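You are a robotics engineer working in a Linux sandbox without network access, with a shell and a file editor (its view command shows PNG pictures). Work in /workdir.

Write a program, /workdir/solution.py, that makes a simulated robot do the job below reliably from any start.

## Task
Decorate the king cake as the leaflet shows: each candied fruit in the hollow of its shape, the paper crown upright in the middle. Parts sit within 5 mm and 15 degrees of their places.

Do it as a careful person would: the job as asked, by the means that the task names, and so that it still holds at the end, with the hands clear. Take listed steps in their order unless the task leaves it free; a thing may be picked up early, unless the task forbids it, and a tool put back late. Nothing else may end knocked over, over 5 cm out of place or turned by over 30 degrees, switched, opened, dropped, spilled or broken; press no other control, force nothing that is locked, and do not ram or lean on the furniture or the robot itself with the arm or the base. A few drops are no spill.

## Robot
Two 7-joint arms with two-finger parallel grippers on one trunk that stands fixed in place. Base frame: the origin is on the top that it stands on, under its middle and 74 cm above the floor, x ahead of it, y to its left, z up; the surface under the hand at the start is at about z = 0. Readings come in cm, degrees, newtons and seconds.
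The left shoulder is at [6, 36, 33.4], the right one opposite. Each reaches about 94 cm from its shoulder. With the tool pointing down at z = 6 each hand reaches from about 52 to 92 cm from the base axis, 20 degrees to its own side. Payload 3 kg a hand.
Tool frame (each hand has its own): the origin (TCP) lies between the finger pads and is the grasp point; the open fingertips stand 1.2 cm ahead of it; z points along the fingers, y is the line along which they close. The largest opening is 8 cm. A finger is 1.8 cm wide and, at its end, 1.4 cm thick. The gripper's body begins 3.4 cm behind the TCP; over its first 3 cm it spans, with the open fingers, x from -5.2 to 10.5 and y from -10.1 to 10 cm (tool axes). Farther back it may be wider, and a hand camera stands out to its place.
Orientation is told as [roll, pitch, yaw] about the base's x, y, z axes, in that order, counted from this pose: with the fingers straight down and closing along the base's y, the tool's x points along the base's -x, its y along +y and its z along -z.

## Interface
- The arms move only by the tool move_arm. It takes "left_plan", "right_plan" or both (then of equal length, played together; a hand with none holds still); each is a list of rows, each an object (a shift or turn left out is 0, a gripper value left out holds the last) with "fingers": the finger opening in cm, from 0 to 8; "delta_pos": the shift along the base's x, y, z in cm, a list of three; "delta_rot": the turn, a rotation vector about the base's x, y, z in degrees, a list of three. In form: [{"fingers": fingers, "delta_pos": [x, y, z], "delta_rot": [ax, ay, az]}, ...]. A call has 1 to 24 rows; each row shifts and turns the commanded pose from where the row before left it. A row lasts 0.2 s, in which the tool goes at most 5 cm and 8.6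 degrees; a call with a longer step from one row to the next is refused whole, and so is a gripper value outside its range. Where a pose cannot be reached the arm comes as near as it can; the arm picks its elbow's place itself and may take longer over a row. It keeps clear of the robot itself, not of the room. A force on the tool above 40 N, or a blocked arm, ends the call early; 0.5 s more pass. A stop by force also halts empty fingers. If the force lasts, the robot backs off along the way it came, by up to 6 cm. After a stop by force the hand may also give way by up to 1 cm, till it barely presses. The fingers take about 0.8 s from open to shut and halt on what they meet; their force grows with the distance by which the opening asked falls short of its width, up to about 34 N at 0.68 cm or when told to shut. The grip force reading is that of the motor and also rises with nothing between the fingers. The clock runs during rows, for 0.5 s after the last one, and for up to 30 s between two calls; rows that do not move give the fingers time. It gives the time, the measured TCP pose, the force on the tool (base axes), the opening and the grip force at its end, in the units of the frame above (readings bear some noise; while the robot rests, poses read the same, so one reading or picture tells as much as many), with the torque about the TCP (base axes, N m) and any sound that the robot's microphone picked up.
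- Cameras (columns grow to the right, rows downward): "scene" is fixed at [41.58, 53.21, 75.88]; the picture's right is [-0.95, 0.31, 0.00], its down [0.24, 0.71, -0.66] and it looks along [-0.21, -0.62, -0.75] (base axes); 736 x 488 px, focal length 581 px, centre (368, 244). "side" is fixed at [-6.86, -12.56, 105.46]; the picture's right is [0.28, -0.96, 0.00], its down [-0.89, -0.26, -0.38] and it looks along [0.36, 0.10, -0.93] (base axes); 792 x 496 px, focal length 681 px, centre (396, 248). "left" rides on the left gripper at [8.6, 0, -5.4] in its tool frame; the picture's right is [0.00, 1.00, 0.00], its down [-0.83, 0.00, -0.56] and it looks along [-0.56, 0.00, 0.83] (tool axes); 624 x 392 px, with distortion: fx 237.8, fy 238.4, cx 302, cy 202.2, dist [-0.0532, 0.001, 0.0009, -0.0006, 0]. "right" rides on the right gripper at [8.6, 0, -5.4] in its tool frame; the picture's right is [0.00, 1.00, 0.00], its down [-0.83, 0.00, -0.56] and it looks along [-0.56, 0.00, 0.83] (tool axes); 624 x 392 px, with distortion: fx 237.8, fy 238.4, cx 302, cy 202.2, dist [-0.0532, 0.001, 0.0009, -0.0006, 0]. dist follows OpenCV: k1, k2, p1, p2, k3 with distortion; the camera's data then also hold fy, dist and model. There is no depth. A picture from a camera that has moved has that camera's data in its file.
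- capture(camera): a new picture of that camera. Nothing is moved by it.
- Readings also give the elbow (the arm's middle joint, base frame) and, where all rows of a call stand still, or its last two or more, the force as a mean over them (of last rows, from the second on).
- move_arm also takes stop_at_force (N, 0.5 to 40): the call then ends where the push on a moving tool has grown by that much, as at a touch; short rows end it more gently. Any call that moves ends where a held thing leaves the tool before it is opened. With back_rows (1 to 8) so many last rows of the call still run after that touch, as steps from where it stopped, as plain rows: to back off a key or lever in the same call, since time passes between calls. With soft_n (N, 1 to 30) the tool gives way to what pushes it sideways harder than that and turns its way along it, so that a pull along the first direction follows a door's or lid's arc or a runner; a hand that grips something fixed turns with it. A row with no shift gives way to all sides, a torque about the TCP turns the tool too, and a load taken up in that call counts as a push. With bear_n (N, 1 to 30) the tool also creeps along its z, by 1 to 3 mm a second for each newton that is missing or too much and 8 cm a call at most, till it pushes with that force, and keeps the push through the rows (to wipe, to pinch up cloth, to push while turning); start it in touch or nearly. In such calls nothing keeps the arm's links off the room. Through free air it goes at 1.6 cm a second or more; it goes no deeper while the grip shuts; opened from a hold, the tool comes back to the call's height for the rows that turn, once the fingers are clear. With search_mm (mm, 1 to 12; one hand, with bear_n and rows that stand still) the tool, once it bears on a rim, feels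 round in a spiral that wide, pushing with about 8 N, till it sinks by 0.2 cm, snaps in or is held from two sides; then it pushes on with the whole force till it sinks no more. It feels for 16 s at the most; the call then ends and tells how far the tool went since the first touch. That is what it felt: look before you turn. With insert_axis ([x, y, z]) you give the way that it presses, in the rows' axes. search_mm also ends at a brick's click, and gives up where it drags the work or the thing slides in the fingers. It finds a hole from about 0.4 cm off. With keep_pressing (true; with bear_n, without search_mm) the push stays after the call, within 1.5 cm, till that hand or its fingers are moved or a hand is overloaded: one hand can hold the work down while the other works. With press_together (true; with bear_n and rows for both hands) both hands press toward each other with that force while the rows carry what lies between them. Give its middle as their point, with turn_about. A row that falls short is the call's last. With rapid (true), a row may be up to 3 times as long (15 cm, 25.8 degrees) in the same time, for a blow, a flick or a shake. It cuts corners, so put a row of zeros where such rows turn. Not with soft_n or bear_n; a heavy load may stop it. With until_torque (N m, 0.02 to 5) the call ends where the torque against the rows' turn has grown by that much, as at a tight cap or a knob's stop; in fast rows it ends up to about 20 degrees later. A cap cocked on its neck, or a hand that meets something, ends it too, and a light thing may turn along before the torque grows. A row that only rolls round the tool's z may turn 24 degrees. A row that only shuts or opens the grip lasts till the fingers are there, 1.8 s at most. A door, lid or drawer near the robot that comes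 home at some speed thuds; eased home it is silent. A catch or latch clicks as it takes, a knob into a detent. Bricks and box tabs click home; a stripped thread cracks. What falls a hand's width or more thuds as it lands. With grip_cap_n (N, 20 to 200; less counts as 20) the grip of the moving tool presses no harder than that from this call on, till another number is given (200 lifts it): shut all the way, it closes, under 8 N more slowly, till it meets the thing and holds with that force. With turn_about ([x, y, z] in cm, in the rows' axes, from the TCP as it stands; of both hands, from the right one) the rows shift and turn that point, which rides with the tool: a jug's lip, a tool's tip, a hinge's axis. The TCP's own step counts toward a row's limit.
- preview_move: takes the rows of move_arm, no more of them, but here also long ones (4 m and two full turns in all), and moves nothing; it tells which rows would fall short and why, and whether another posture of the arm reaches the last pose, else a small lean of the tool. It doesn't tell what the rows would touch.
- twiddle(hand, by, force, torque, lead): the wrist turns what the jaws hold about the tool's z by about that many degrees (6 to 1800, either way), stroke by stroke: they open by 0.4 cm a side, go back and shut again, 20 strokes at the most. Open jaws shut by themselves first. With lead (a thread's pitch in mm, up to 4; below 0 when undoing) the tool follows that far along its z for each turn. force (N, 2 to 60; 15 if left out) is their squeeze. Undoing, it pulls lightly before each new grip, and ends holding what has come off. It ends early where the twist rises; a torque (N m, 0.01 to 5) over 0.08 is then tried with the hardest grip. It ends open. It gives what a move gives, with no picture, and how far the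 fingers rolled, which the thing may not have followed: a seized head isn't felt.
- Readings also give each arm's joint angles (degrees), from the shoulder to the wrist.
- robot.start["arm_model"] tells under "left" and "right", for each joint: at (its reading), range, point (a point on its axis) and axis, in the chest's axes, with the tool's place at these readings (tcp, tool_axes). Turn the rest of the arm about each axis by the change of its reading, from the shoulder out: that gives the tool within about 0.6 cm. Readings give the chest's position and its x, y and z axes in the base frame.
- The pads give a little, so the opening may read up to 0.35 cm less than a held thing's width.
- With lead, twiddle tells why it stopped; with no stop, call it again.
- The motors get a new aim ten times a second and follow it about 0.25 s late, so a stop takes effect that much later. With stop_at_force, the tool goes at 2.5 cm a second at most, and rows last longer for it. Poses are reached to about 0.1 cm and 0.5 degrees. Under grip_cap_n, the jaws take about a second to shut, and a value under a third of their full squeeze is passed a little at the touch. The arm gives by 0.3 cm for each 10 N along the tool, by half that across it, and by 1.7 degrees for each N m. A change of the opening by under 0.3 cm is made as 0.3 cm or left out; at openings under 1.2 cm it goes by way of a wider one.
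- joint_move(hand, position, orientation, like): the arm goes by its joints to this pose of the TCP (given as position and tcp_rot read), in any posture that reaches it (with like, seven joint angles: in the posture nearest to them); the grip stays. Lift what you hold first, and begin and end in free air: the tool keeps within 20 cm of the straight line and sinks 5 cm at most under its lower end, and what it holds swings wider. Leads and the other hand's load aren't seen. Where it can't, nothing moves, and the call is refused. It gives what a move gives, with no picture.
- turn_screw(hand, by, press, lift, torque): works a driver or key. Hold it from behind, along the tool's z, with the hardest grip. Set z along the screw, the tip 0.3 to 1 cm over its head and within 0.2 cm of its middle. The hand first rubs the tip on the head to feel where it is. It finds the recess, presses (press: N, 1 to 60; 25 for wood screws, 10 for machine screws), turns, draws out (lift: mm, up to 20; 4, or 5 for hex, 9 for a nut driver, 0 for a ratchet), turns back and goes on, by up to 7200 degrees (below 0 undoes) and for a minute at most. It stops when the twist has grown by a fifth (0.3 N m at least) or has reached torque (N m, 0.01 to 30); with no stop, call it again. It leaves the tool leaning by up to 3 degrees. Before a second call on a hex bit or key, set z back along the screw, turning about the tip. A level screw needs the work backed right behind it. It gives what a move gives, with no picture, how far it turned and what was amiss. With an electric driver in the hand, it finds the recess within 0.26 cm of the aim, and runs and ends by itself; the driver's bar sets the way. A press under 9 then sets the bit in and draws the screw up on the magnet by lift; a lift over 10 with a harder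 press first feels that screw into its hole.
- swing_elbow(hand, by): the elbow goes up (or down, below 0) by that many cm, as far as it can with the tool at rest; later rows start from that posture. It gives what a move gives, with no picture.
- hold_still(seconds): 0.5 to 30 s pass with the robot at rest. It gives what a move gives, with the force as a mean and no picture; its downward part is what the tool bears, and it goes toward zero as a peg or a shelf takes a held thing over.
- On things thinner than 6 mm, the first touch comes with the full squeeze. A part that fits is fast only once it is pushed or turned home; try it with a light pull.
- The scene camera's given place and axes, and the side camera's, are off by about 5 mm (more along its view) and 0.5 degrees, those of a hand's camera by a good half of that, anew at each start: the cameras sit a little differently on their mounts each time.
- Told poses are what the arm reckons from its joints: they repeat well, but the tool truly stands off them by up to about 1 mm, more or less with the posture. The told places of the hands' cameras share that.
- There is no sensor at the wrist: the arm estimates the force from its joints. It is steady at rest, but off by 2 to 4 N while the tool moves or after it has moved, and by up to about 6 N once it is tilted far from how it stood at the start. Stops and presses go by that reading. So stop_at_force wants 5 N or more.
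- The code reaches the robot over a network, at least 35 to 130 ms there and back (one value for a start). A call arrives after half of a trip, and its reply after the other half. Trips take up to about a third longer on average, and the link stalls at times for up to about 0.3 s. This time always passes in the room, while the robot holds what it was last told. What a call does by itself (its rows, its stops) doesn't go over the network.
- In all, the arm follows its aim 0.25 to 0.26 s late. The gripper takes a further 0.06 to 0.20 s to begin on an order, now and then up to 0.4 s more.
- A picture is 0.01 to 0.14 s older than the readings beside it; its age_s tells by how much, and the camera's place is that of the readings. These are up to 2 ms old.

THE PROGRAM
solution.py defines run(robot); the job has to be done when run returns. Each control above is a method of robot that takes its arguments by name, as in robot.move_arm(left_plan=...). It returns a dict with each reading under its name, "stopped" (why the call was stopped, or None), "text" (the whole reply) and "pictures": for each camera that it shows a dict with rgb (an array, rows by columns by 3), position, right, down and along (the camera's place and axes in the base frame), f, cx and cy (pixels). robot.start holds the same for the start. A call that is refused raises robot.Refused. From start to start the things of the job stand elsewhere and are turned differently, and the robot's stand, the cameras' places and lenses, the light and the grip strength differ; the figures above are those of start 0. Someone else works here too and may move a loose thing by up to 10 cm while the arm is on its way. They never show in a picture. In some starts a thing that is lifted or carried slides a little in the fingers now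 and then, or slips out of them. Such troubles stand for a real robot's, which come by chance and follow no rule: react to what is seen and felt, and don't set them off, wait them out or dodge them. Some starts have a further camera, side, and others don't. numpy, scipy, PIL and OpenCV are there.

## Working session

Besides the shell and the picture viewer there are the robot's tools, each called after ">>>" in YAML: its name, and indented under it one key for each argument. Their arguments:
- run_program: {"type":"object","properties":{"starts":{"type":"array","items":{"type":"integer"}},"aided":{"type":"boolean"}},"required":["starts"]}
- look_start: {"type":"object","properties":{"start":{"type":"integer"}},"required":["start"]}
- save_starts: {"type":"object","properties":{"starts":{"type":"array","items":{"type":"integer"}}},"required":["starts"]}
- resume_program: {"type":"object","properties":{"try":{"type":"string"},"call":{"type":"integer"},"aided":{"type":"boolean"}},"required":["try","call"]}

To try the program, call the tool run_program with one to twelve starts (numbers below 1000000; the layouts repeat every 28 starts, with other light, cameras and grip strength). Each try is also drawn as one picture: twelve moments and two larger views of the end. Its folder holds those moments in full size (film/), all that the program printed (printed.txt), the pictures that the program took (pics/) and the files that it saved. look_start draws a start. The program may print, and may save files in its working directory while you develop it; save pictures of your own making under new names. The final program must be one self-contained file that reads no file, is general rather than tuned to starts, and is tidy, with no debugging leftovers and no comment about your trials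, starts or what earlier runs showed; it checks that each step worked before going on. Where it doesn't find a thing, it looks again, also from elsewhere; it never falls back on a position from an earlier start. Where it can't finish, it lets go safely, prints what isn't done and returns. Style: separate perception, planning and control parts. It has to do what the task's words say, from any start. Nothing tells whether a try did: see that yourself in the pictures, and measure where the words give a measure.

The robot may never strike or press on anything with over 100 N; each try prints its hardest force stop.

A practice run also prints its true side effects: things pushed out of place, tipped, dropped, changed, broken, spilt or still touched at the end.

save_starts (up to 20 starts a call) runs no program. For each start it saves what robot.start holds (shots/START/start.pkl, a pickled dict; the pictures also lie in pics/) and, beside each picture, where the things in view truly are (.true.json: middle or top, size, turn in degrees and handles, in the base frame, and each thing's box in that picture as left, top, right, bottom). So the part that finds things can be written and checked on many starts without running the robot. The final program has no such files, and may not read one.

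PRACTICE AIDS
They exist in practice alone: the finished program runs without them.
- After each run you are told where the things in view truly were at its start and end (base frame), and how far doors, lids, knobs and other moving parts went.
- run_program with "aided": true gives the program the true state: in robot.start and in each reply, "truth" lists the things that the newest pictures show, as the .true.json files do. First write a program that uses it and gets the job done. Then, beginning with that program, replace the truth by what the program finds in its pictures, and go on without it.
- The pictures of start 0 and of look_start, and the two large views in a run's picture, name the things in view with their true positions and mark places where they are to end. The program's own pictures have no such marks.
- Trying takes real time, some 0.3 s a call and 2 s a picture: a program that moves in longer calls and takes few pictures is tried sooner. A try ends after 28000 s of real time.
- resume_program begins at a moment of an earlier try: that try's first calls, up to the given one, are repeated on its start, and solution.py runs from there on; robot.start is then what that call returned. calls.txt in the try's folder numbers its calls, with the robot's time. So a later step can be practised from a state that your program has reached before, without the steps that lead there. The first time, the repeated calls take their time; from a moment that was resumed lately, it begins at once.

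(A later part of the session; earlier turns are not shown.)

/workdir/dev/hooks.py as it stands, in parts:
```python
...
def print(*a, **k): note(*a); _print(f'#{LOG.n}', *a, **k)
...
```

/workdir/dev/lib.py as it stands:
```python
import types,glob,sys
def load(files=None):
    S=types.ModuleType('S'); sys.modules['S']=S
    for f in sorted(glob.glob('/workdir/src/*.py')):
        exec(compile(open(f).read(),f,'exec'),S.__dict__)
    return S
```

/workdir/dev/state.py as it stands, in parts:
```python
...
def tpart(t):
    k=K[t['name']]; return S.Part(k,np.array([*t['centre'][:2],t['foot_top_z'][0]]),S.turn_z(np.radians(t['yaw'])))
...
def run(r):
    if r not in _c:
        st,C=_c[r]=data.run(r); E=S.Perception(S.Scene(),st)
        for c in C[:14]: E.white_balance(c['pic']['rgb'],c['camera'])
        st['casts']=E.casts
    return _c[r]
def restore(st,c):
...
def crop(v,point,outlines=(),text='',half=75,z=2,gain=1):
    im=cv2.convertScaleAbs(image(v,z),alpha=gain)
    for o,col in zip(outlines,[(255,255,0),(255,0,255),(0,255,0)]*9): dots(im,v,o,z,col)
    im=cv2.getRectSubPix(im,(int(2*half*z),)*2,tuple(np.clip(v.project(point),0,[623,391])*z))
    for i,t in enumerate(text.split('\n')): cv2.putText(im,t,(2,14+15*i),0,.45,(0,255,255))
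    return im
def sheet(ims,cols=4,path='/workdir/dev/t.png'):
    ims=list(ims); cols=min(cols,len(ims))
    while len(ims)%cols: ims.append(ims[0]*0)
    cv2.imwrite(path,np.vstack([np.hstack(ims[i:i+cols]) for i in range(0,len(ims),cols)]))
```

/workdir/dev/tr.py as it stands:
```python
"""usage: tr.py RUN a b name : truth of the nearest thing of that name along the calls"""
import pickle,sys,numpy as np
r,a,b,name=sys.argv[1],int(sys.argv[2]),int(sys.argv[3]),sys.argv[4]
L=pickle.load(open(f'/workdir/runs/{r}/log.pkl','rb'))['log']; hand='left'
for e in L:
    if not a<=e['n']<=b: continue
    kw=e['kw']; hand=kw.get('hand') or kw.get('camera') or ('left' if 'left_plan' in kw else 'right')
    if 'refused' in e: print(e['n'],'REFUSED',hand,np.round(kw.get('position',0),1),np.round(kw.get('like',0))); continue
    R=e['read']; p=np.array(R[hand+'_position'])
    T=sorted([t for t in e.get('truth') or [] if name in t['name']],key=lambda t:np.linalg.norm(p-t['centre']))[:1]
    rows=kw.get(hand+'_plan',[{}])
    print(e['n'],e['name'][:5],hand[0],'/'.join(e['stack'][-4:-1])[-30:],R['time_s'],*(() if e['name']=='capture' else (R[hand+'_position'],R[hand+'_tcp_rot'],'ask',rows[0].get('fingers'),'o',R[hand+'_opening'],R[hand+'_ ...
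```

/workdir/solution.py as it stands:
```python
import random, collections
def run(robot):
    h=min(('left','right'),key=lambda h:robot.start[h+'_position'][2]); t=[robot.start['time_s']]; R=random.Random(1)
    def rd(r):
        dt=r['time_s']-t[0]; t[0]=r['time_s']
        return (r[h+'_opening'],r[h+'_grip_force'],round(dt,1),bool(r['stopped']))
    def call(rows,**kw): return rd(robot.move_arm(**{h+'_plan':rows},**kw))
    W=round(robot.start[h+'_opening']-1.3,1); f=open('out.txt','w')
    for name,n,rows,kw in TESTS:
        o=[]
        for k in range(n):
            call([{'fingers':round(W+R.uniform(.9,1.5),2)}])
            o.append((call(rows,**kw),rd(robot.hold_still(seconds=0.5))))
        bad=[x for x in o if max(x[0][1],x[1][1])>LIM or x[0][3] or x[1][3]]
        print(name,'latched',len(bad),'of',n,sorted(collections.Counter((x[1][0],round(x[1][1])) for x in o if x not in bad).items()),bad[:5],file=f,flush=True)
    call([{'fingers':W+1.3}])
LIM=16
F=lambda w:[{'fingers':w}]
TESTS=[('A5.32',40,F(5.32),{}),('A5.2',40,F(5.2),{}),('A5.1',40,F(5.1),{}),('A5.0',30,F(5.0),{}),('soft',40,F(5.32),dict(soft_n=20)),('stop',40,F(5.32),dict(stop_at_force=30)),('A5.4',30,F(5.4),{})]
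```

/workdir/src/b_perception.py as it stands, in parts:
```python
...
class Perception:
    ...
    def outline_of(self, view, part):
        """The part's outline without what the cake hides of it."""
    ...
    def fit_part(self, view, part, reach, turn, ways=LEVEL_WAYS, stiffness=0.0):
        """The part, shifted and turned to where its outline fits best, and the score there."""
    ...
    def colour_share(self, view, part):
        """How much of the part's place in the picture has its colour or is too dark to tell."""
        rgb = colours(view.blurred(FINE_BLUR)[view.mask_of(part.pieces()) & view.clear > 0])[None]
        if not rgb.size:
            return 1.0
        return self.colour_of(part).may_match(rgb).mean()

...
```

```bash
cd /workdir/dev && python tr.py 032_start74 322 350 crown | cut -c1-200; python tr.py 032_start74 208 238 fig | cut -c1-200; cat > /tmp/t.py <<'EOF'
from state import *
st,C=run('032_start74'); ims=[]
for c in C:
    if not 320<c['n']<352: continue
    sc,E,v=restore(st,c)
    T=[tpart(t) for t in c['truth'] if t['name']=='paper crown']
    if not T: continue
    t=T[0]
    p,s=E.fit_part(v,t,1.2,.4)
    print(c['n'],c['where'][-40:],'true',t.foot,'fit',p.foot,round(s,2),'share',round(E.outline_of(v,t).share,2),'col',round(E.colour_share(v,t),2))
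    ims.append(crop(v,t.middle,[E.outline_of(v,t).points],str(c['n']),half=100,z=1.5))
sheet(ims,5)
EOF
OMP_NUM_THREADS=1 PYTHONPATH=.:$PYTHONPATH python /tmp/t.py
```

```text
322 move_ r move/arrive/drive 475.0 [24.53, -39.43, 4.06] [0.0, 42.1, 21.3] ask None o 6.91 0.0  [([24.2, -39.5, 2.0], -84.0, 0)]
323 captu r carry_out/pick_up/look 475.0 [([24.2, -39.5, 2.0], -84.0, 0)]
324 move_ r f/grip_gently/set_fingers 476.1 [24.53, -39.43, 4.07] [0.0, 42.1, 21.4] ask 5.32 o 5.39 1.5  [([24.2, -39.6, 2.0], -84.0, 0)]
325 move_ r move/arrive/drive 477.8 [24.5, -39.42, 12.82] [0.1, 42.0, 21.4] ask None o 5.39 1.2  [([24.2, -39.5, 10.8], -84.0, 0)]
326 captu r carry_out/pick_up/look 477.8 [([24.2, -39.5, 10.7], -84.0, 0)]
327 joint r swing/joint_move/arrive 480.0 [41.81, -5.91, 12.48] [-1.3, 26.1, -0.9] ask None o 5.39 1.6  [([42.0, -6.0, 10.4], -105.0, 16)]
328 joint r swing/joint_move/arrive 481.9 [28.9, 31.83, 12.75] [-0.4, 41.9, -30.0] ask None o 5.39 1.1  [([28.6, 32.0, 10.7], -135.0, 0)]
329 captu r set_down/aim_load/look 481.9 [([28.5, 32.0, 10.7], -136.0, 0)]
330 move_ r move/arrive/drive 483.9 [29.01, 31.79, 5.67] [-0.1, 42.1, -30.1] ask None o 5.39 1.8  [([28.7, 32.0, 3.6], -136.0, 0)]
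331 captu r set_down/aim_load/look 483.9 [([28.7, 31.9, 3.6], -136.0, 0)]
332 move_ r move/arrive/drive 485.4 [28.98, 31.76, 4.46] [-0.1, 42.1, -30.1] ask None o 5.36 1.2  [([28.7, 31.9, 2.4], -135.0, 0)]
333 move_ r f/set_down/set_fingers 486.4 [28.99, 31.76, 4.47] [-0.1, 42.0, -30.1] ask 5.9 o 5.86 0.1  [([28.7, 31.9, 2.4], -135.0, 0)]
334 move_ r move/arrive/drive 488.4 [28.99, 31.79, 13.8] [-0.1, 42.0, -30.2] ask None o 5.86 0.1  [([28.7, 31.9, 2.4], -135.0, 0)]
335 captu r f/set_down/look 488.4 [([28.7, 31.9, 2.4], -135.0, 0)]
336 joint r swing/joint_move/arrive 491.4 [53.81, 0.45, 30.64] [3.3, 24.8, -53.7] ask None o 5.86 0.1  [([28.7, 31.9, 2.4], -135.0, 0)]
337 joint r swing/joint_move/arrive 493.4 [50.02, -35.97, 36.01] [0.1, 0.3, -90.0] ask None o 5.86 0.0  [([28.7, 31.9, 2.4], -135.0, 0)]
338 joint l swing/joint_move/arrive 496.2 [32.87, 31.86, 11.93] [-0.2, 23.4, -0.3] ask None o 2.67 0.1  [([28.7, 31.9, 2.4], -135.0, 0)]
339 captu l look_at/look_from/look 496.2 [([28.7, 31.9, 2.4], -135.0, 0)]
340 joint l swing/joint_move/arrive 498.5 [32.2, 31.93, 17.88] [-0.3, 23.3, -0.2] ask None o 2.67 0.0  [([28.7, 31.9, 2.4], -135.0, 0)]
341 captu l look_at/look_from/look 498.5 [([28.7, 31.9, 2.4], -135.0, 0)]
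342 joint l swing/joint_move/arrive 500.6 [43.42, 27.17, 17.51] [-0.2, 23.5, -0.2] ask None o 2.67 0.0  [([28.7, 31.9, 2.4], -135.0, 0)]
343 captu l look_at/look_from/look 500.6 [([28.7, 31.9, 2.4], -135.0, 0)]
344 joint l swing/joint_move/arrive 503.8 [43.44, 49.87, 17.48] [-0.2, 23.3, -0.2] ask None o 2.67 0.0  [([28.7, 31.9, 2.4], -135.0, 0)]
345 captu l look_at/look_from/look 503.8 [([28.7, 31.9, 2.4], -135.0, 0)]
346 move_ l carry_out/pick_up/set_fingers 508.4 [43.48, 49.97, 17.49] [-0.2, 23.3, -0.2] ask 6.9 o 6.91 0.1  [([28.7, 31.9, 2.4], -135.0, 0)]
347 joint l swing/joint_move/arrive 510.2 [28.89, 31.75, 12.77] [0.0, 30.2, -14.9] ask None o 6.91 0.0  [([28.7, 31.9, 2.4], -135.0, 0)]
348 captu l pick_up/sight/look 510.2 [([28.7, 31.9, 2.4], -135.0, 0)]
349 joint l swing/joint_move/arrive 511.6 [32.27, 31.72, 17.91] [-0.2, 23.3, -0.1] ask None o 6.91 0.0  [([28.7, 31.9, 2.4], -135.0, 0)]
350 captu l look_at/look_from/look 511.6 [([28.7, 31.9, 2.4], -135.0, 0)]
208 REFUSED left [25.1 32.  12.2] [ 71. -55. -80. 171. -54.  75.  50.]
209 move_ l carry_out/pick_up/set_fingers 331.1 [26.87, 33.2, 13.79] [10.1, 22.7, -17.7] ask 4.2 o 4.12 0.1  [([21.1, 27.2, 1.8], -15.0, 0)]
210 joint l swing/joint_move/arrive 334.4 [21.14, 27.14, 10.57] [0.0, -9.9, 153.0] ask None o 4.12 0.1  [([21.1, 27.2, 1.8], -15.0, 0)]
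211 captu l pick_up/sight/look 334.4 [([21.1, 27.2, 1.8], -15.0, 0)]
212 move_ l move/arrive/drive 336.3 [21.1, 27.15, 4.93] [-0.1, -10.0, 153.1] ask None o 4.12 0.0  [([21.1, 27.2, 1.8], -15.0, 0)]
213 captu l pick_up/sight/look 336.3 [([21.1, 27.2, 1.8], -15.0, 0)]
214 move_ l move/arrive/drive 338.5 [21.09, 27.2, 2.18] [-0.1, -9.9, 153.2] ask None o 4.12 0.0  [([21.1, 27.2, 1.8], -15.0, 0)]
215 captu l carry_out/pick_up/look 338.5 [([21.1, 27.2, 1.8], -15.0, 0)]
216 move_ l f/grip_gently/set_fingers 339.7 [21.09, 27.2, 2.18] [-0.1, -9.8, 153.2] ask 2.37 o 2.6 7.2  [([21.1, 27.3, 1.8], -16.0, 0)]
217 move_ l move/arrive/drive 341.3 [21.07, 27.26, 10.6] [0.0, -9.9, 153.1] ask None o 2.6 7.1  [([21.2, 27.3, 10.3], -16.0, 0)]
218 captu l carry_out/pick_up/look 341.3 [([21.2, 27.3, 10.2], -16.0, 0)]
219 REFUSED left [38.7  0.  12. ] [ 76.  13. -34. 145. -67.   3. -21.]
220 joint l swing/joint_move/arrive 343.4 [31.58, 11.58, 8.71] [9.1, 10.6, -171.0] ask None o 2.6 6.8  [([31.7, 11.6, 8.4], 22.0, 23)]
221 REFUSED left [38.7  0.  12. ] [ 76.  13. -34. 145. -67.   3. -21.]
222 joint l swing/joint_move/arrive 344.8 [35.94, 5.31, 10.06] [17.0, 12.5, -150.3] ask None o 2.6 7.3  [([36.1, 5.3, 9.7], 44.0, 28)]
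223 joint l swing/joint_move/arrive 346.1 [38.74, -0.03, 12.01] [23.1, 9.1, -129.3] ask None o 2.6 7.6  [([38.9, -0.1, 11.7], 65.0, 30)]
224 joint l swing/joint_move/arrive 349.0 [33.77, -18.02, 10.63] [-0.1, -10.1, -44.9] ask None o 2.6 7.4  [([33.7, -18.1, 10.3], 146.0, 0)]
225 captu l set_down/aim_load/look 349.0 [([33.7, -18.1, 10.3], 146.0, 0)]
226 move_ l move/arrive/drive 350.9 [33.77, -18.08, 3.4] [-0.1, -10.2, -45.0] ask None o 2.6 7.6  [([33.7, -18.1, 3.0], 146.0, 0)]
227 captu l set_down/aim_load/look 350.9 [([33.7, -18.1, 3.0], 146.0, 0)]
228 move_ l move/arrive/drive 352.8 [33.76, -18.07, 2.17] [-0.1, -10.1, -45.0] ask None o 2.6 7.2 stopped in row 2 (left hand): the force on the too [([33.7, -18.1, 1.8], 146.0, 0)]
229 move_ l move/arrive/drive 354.4 [33.68, -17.98, 12.62] [-0.1, -10.0, -45.0] ask None o 2.6 7.7  [([33.6, -18.1, 12.3], 146.0, 0)]
230 captu l carry_out/deliver/look 354.4 [([33.6, -18.1, 12.3], 146.0, 0)]
231 joint l swing/joint_move/arrive 356.1 [33.77, -18.0, 10.63] [0.0, -10.0, -59.8] ask None o 2.6 7.3  [([33.7, -18.1, 10.3], 132.0, 0)]
232 captu l set_down/aim_load/look 356.1 [([33.7, -18.1, 10.3], 132.0, 0)]
233 move_ l move/arrive/drive 358.1 [33.73, -18.08, 3.43] [0.0, -10.0, -59.7] ask None o 2.6 7.4  [([33.7, -18.1, 3.1], 132.0, 0)]
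234 captu l set_down/aim_load/look 358.1 [([33.7, -18.1, 3.1], 132.0, 0)]
235 move_ l move/arrive/drive 359.6 [33.75, -18.04, 2.2] [0.1, -10.0, -59.8] ask None o 2.6 7.2  [([33.7, -18.1, 1.8], 132.0, 0)]
236 move_ l f/set_down/set_fingers 360.6 [33.75, -18.03, 2.2] [0.1, -10.0, -60.3] ask 3.4 o 3.41 0.1  [([33.7, -18.1, 1.8], 131.0, 0)]
237 move_ l move/arrive/drive 362.6 [33.69, -18.04, 11.57] [0.0, -10.0, -60.2] ask None o 3.41 0.0  [([33.7, -18.1, 1.8], 131.0, 0)]
238 captu l f/set_down/look 362.6 [([33.7, -18.1, 1.8], 131.0, 0)]
321 decorate/carry_out/pick_up/sight true [ 24.2 -39.5   0. ] fit [ 24.27 -39.58   0.  ] 0.59 share 1.0 col 0.98
323 decorate/carry_out/pick_up true [ 24.2 -39.5   0. ] fit [ 24.27 -39.54   0.  ] 0.58 share 0.98 col 0.99
326 decorate/carry_out/pick_up true [ 24.2 -39.5   8.7] fit [ 24.24 -39.54   8.7 ] 0.53 share 0.89 col 0.97
329 rate/carry_out/deliver/set_down/aim_load true [28.5 32.   8.6] fit [28.8 32.   8.6] 0.11 share 0.89 col 0.4
331 rate/carry_out/deliver/set_down/aim_load true [28.7 31.9  1.6] fit [28.89 31.93  1.6 ] 0.13 share 0.88 col 0.62
335 decorate/carry_out/deliver/set_down true [28.7 31.9  0.4] fit [28.77 31.71  0.4 ] 0.03 share 1.0 col 0.03
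339 liver/set_down/examine/look_at/look_from true [28.7 31.9  0.4] fit [28.71 31.85  0.4 ] 0.02 share 1.0 col 0.03
341 rate/search/look_round/look_at/look_from true [28.7 31.9  0.4] fit [28.98 31.4   0.4 ] 0.0 share 1.0 col 0.0
343 rate/search/look_round/look_at/look_from true [28.7 31.9  0.4] fit [28.65 31.85  0.4 ] 0.16 share 1.0 col 0.51
345 rate/search/look_round/look_at/look_from true [28.7 31.9  0.4] fit [28.8  31.77  0.4 ] 0.36 share 1.0 col 0.8
348 decorate/carry_out/pick_up/sight true [28.7 31.9  0.4] fit [28.77 31.85  0.4 ] 0.13 share 1.0 col 0.42
350 ck_up/sight/look_round/look_at/look_from true [28.7 31.9  0.4] fit [27.3 30.5  0.4] 0.0 share 1.0 col 0.0
351 rate/search/look_round/look_at/look_from true [28.7 31.9  0.4] fit [27.3 30.5  0.4] 0.0 share 1.0 col 0.0
```

View /workdir/dev/t.png

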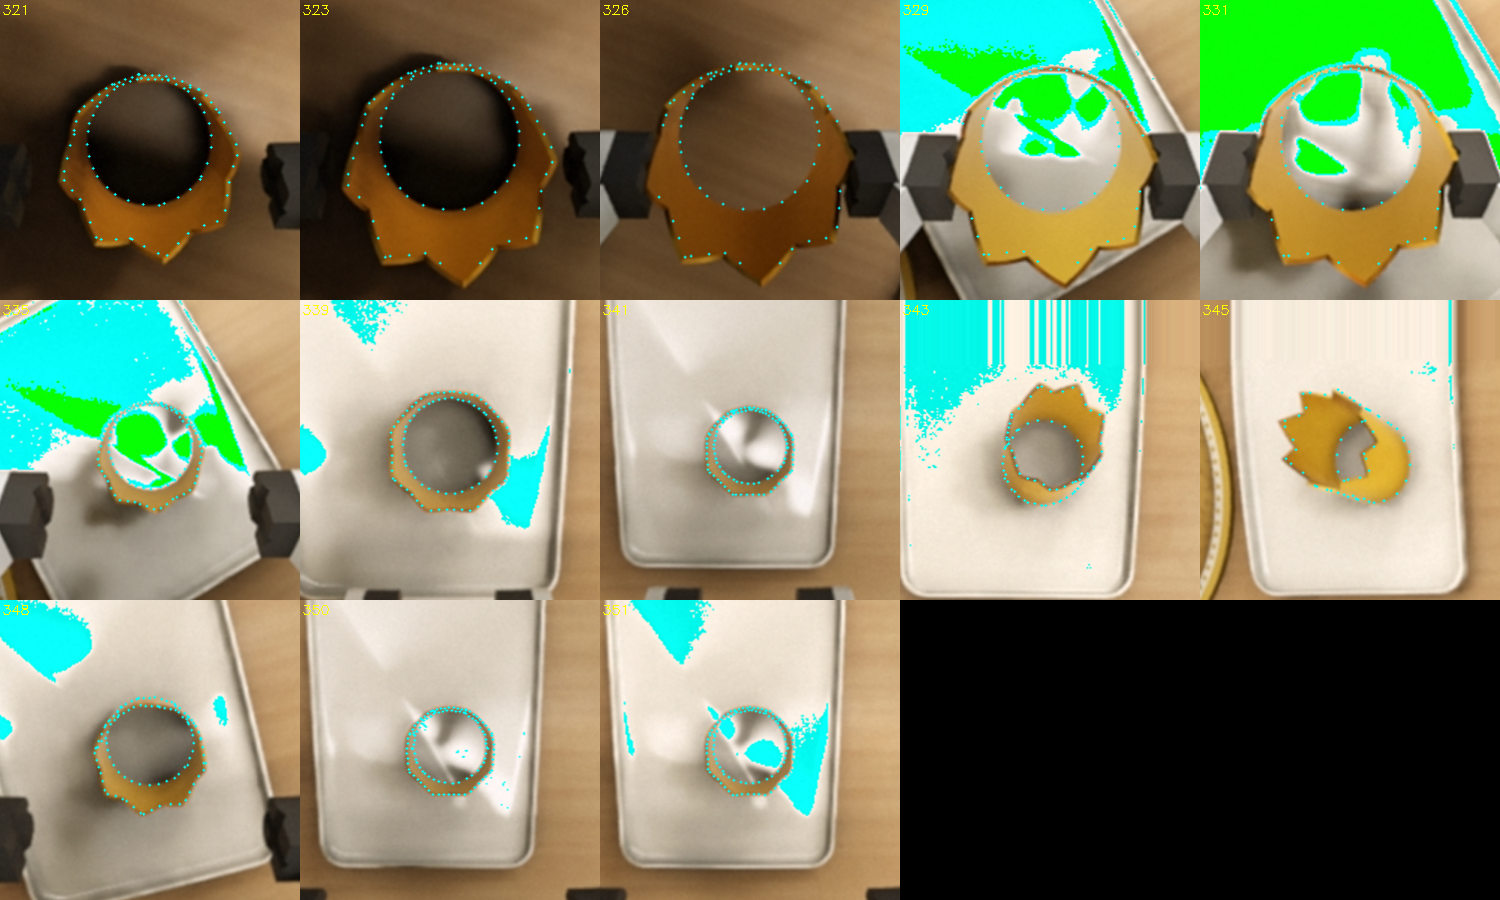

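```bash
cd /workdir; wc -l src/*.py; cat src/a_common.py; cat dev/build.sh
```

```text
  279 src/a_common.py
  519 src/b_perception.py
  680 src/c_planning.py
  121 src/d_control.py
  405 src/e_job.py
 2004 total
"""Decorate the king cake: twelve candied fruits into their hollows, then the paper crown.

Parts: the things of the job, perception, planning, control, and the job that joins them.
Lengths are in cm, forces in N, angles in radians unless a name says degrees.
"""
import itertools
from contextlib import suppress
from copy import copy
from dataclasses import dataclass, field, replace

import cv2
import numpy as np
from scipy import ndimage
from scipy.optimize import least_squares, linear_sum_assignment
from scipy.sparse.csgraph import dijkstra
from scipy.spatial.transform import Rotation

# ======================================================================================
# The things of the job
# ======================================================================================

HANDS = ("left", "right")
UP = np.array([0.0, 0.0, 1.0])
TOOL_DOWN = np.diag([-1.0, 1.0, -1.0])
FINGERTIP = 1.2           # how far the fingertips stand ahead of the TCP
FINGER_HALF_WIDTH = 0.9


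def turn_z(angle):
    return Rotation.from_euler("z", angle).as_matrix()


def turn_y(angle):
    return Rotation.from_euler("y", angle).as_matrix()


def turn_x(angle):
    return Rotation.from_euler("x", angle).as_matrix()


def turns_between(rot_from, rot_to):
    """Rotation vectors that lead from one orientation to another."""
    return Rotation.from_matrix(rot_to @ np.swapaxes(rot_from, -1, -2)).as_rotvec()


def heading(angle):
    """The level unit vectors at the given angles."""
    angle = np.asarray(angle, float)
    return np.stack([np.cos(angle), np.sin(angle), np.zeros_like(angle)], -1)


def wrap(angle, period=2 * np.pi):
    return (angle + period / 2) % period - period / 2


def other_hand(hand):
    return HANDS[1 - HANDS.index(hand)]


def tool_pose(reply, hand):
    """The TCP and the tool's orientation, as a reply of the robot tells them."""
    turn = Rotation.from_euler("xyz", reply[f"{hand}_tcp_rot"], degrees=True)
    return np.array(reply[f"{hand}_position"], float), turn.as_matrix() @ TOOL_DOWN


def oval(length, width, squareness=2.0, count=32):
    """Points round a level oval; it is an ellipse at a squareness of 2."""
    circle = heading(np.linspace(0, 2 * np.pi, count, endpoint=False))
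    return circle / np.linalg.norm(circle, squareness, axis=1, keepdims=True) * [length / 2, width / 2, 0]


def layered(length, width, layers, squareness=2.0):
    """Points on a stack of ovals, each given as (height, share of the full size)."""
    return np.vstack([oval(length, width, squareness) * share + z * UP for z, share in layers])


def bevelled_bar(length, width, height, bevel):
    half = np.array([length, width, height]) / 2
    corners = np.array(list(itertools.product((-1, 1), repeat=3)))
    faces = [corners * (half - bevel * (1 - axis)) for axis in np.eye(3)]
    return np.vstack(faces) + height / 2 * UP


def crown_wall(radii, band, height):
    """The flat pieces of a crown's wall, two to each spike."""
    corners = [[heading(i * np.pi / CROWN_SPIKES) * radius + z * UP for radius in radii for z in (0, top)]
               for i, top in enumerate([band, height] * CROWN_SPIKES)]
    return tuple(np.array(corners[i - 1] + corners[i]) for i in range(len(corners)))


@dataclass(frozen=True)
class Colour:
    """Ranges of hue (degrees, red at 0), saturation and brightness."""
    hue: tuple
    saturation: tuple
    brightness: tuple = (-10, 300)
    gloom: float = 25.0     # the brightness under which it can't be told from other colours
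    sheen: "Colour" = None  # how it may look where it mirrors the light

    def match(self, rgb):
        """From 0 to 1, how well each pixel of a picture fits."""
        hue, saturation, brightness = cv2.split(cv2.cvtColor(np.maximum(rgb, 0), cv2.COLOR_RGB2HSV))
        fit = 1.0
        for value, (low, high), soft in ((wrap(hue, 360), self.hue, 6), (saturation, self.saturation, 0.12),
                                         (brightness, self.brightness, 20)):
            fit = fit * np.clip(np.minimum(value - low, high - value) / soft + 0.5, 0, 1)
        return fit

    def may_match(self, rgb):
        fit = np.maximum(self.match(rgb), np.clip((self.gloom - rgb.max(-1)) / 15, 0, 1))
        return np.maximum(fit, self.sheen.match(rgb)) if self.sheen else fit


@dataclass(frozen=True, eq=False)
class Kind:
    """A kind of part. Its frame lies in the middle of its foot, x along its length."""
    name: str
    length: float
    width: float
    height: float
    grip_level: float      # height of the fingertips over its foot while it is held
    bite: float            # how far under its width the fingers shut: enough to hold it, too little to spoil it
    colour: Colour
    pieces: tuple          # sets of points whose hulls make up its shape
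    hollow: tuple = ()     # length, width and squareness of its hollow in the cake
    period: float = 0.0    # the least turn after which it looks the same; 0 if it always does

    @property
    def is_round(self):
        return self.length == self.width


CROWN_SPIKES = 8
ORANGE = Kind("orange", 3.7, 2.0, 1.5, 0.4, 0.34, Colour((11, 39), (0.62, 2)),
              (layered(3.64, 1.92, [(0, 0.66), (0.25, 0.97), (0.55, 1), (0.9, 0.94), (1.25, 0.73), (1.5, 0.33)], 1.8),),
              (4.75, 2.5, 2.1), np.pi)
STRIP = Kind("pumpkin strip", 3.7, 1.4, 1.4, 0.5, 0.18, Colour((65, 140), (0.28, 2)),
             (bevelled_bar(3.57, 1.35, 1.36, 0.16),), (4.83, 1.9, 4.6), np.pi)
FIG = Kind("fig", 2.8, 2.8, 2.8, 0.45, 0.43,
           Colour((-50, 9), (0.18, 0.66), (-10, 170), 45, Colour((-200, 200), (-1, 0.36), (-10, 90))),
           (layered(2.74, 2.74, [(0, 0.51), (0.3, 0.92), (0.7, 1), (1.1, 0.99), (1.5, 0.8), (2.8, 0.04)]),),
           (3.3, 3.3, 2.3))
CHERRY = Kind("cherry", 2.1, 2.1, 1.9, 0.45, 0.36, Colour((-12, 10), (0.6, 2)),
              (layered(1.97, 1.97, [(0, 0.6), (0.25, 0.82), (0.6, 0.99), (0.95, 1), (1.3, 0.97), (1.65, 0.76),
                                    (1.87, 0.22)]),), (2.6, 2.6, 2.4))
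CROWN = Kind("paper crown", 5.6, 5.6, 4.0, 2.7, 0.28, Colour((17, 52), (0.68, 2)),
             crown_wall((2.68, 2.8), 2.93, 4.12), period=2 * np.pi / CROWN_SPIKES)
CROWN_CORE = replace(CROWN, length=0.1, width=0.1, height=3.1, grip_level=2.0)  # what fingers that fill it stand round

LEAFLET_STEPS = (ORANGE, STRIP, FIG, CHERRY, CROWN)
HOLLOW_KINDS = (STRIP, FIG, ORANGE, CHERRY) * 3     # anticlockwise, evenly spaced
HOLLOW_RING = 8.2
HOLLOW_FLOOR = 4.8
HOLLOW_RIM = 5.16
CAKE_TOP = 5.6
CAKE_HALF_WIDTH = 4.2
CAKE_ROUNDING = 2.75
PLATE_RADIUS = 13.6
PLATE_TOP = 0.4
DISH_SIZE = (21.0, 16.0)
DISH_FLOOR = 0.4
DISH_RIM = 1.2
LEAFLET_WIDTH = 42.0
LEAFLET_HEIGHT = 26.5
LEAFLET_LEAN = np.radians(26.5)
LEAFLET_DEPTH = 19.5
CLUTTER_FRONT = 16.0    # x from which on other things may stand
PLACE_TOLERANCE = 0.4
TURN_TOLERANCE = np.radians(11)


@dataclass(eq=False)
class Part:
    """A fruit or the crown, or a seat where one is to go."""
    kind: Kind
    foot: np.ndarray
    rot: np.ndarray
    doubt: float = np.inf    # how far off its measured place may be

    @property
    def yaw(self):
        return np.arctan2(self.rot[1, 0], self.rot[0, 0])

    @property
    def middle(self):
        return self.foot + self.rot[:, 2] * self.kind.height / 2

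    def pieces(self):
        return [self.foot + piece @ self.rot.T for piece in self.kind.pieces]

    def points(self):
        return np.vstack(self.pieces())

    def misfit(self, other):
        """How far it lies from the other's place, and how far it is turned or tilted from it."""
        turn = 0.0 if self.kind.is_round else abs(wrap(self.yaw - other.yaw, np.pi))
        tilt = np.arccos(np.clip(self.rot[:, 2] @ other.rot[:, 2], -1, 1))
        return np.linalg.norm(self.middle - other.middle), max(turn, tilt)

    def sits_in(self, seat):
        shift, turn = self.misfit(seat)
        return self.kind is seat.kind and shift < PLACE_TOLERANCE and turn < TURN_TOLERANCE


@dataclass(eq=False)
class Flat:
    """The level pose of something that stands on the table."""
    xy: np.ndarray
    yaw: float

    def to_base(self, local):
        return np.asarray(local, float) @ turn_z(self.yaw).T + np.append(self.xy, 0)

    def to_local(self, points):
        return (np.asarray(points, float) - np.append(self.xy, 0)) @ turn_z(self.yaw)


def cake_seats(cake):
    """The twelve seats of the fruits and, last, that of the crown."""
    angles = np.arange(len(HOLLOW_KINDS)) * 2 * np.pi / len(HOLLOW_KINDS)
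    seats = [Part(kind, cake.to_base(heading(a) * HOLLOW_RING + HOLLOW_FLOOR * UP), turn_z(cake.yaw + a))
             for kind, a in zip(HOLLOW_KINDS, angles)]
    return seats + [Part(CROWN, cake.to_base(PLATE_TOP * UP), turn_z(cake.yaw))]


@dataclass
class Scene:
    """What is known of the table and of all that stands on it."""
    cake: Flat = None
    seats: list = field(default_factory=list)
    dishes: list = field(default_factory=list)
    parts: list = field(default_factory=list)
    leaflets: list = field(default_factory=list)  # the middle of each one's front edge; x leads behind it
    far_edge: float = np.inf                      # x of the wall ahead
    right_edge: float = -np.inf                   # y of the wall on the right
    left_edge: float = np.inf                     # y from which on other things stand on the table

    def put_cake(self, cake):
        """Takes a new pose of the cake; its seats and what lies on it go along."""
        if self.cake is None:
            self.seats = cake_seats(cake)
        else:
            for part in self.seats + [part for part in self.parts if self.is_on_cake(part.foot)]:
                part.foot = cake.to_base(self.cake.to_local(part.foot))
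                part.rot = turn_z(cake.yaw - self.cake.yaw) @ part.rot
        self.cake = cake

    def is_on_cake(self, point):
        return np.linalg.norm(point[:2] - self.cake.xy) < HOLLOW_RING + CAKE_HALF_WIDTH

    def rests_on_cake(self, part):
        return self.is_on_cake(part.foot) and part.foot[2] < self.level_under(part.foot) + 0.9

    def is_on_table(self, point):
        return -5 < point[0] < self.far_edge and self.right_edge < point[1] < self.left_edge

    def dish_under(self, point):
        return next((dish for dish in self.dishes
                     if np.all(np.abs(dish.to_local(point)[:2]) < np.array(DISH_SIZE) / 2)), None)

    def level_under(self, point):
        """The height at which a part would rest there."""
        from_middle = np.linalg.norm(point[:2] - self.cake.xy)
        if abs(from_middle - HOLLOW_RING) < CAKE_HALF_WIDTH - 1:
            in_hollow = any(np.linalg.norm(seat.foot[:2] - point[:2]) < 0.8 for seat in self.seats)
            return HOLLOW_FLOOR if in_hollow else CAKE_TOP
        if from_middle < PLATE_RADIUS:
            return PLATE_TOP
        return DISH_FLOOR if self.dish_under(point) else 0.0

    def empty_seats(self, kind):
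        return [seat for seat in self.seats
                if seat.kind is kind and not any(part.sits_in(seat) for part in self.parts)]

    def is_seated(self, part):
        return any(part.sits_in(seat) for seat in self.seats)

    def loose_parts(self, kind):
        return [part for part in self.parts if part.kind is kind and not self.is_seated(part)]
#!/bin/bash
# usage: build.sh final | dev
cd /workdir; cat src/*.py > solution.py
[ $1 = dev ] && cat dev/hooks.py >> solution.py
python3 -m py_compile solution.py && wc -l solution.py
```

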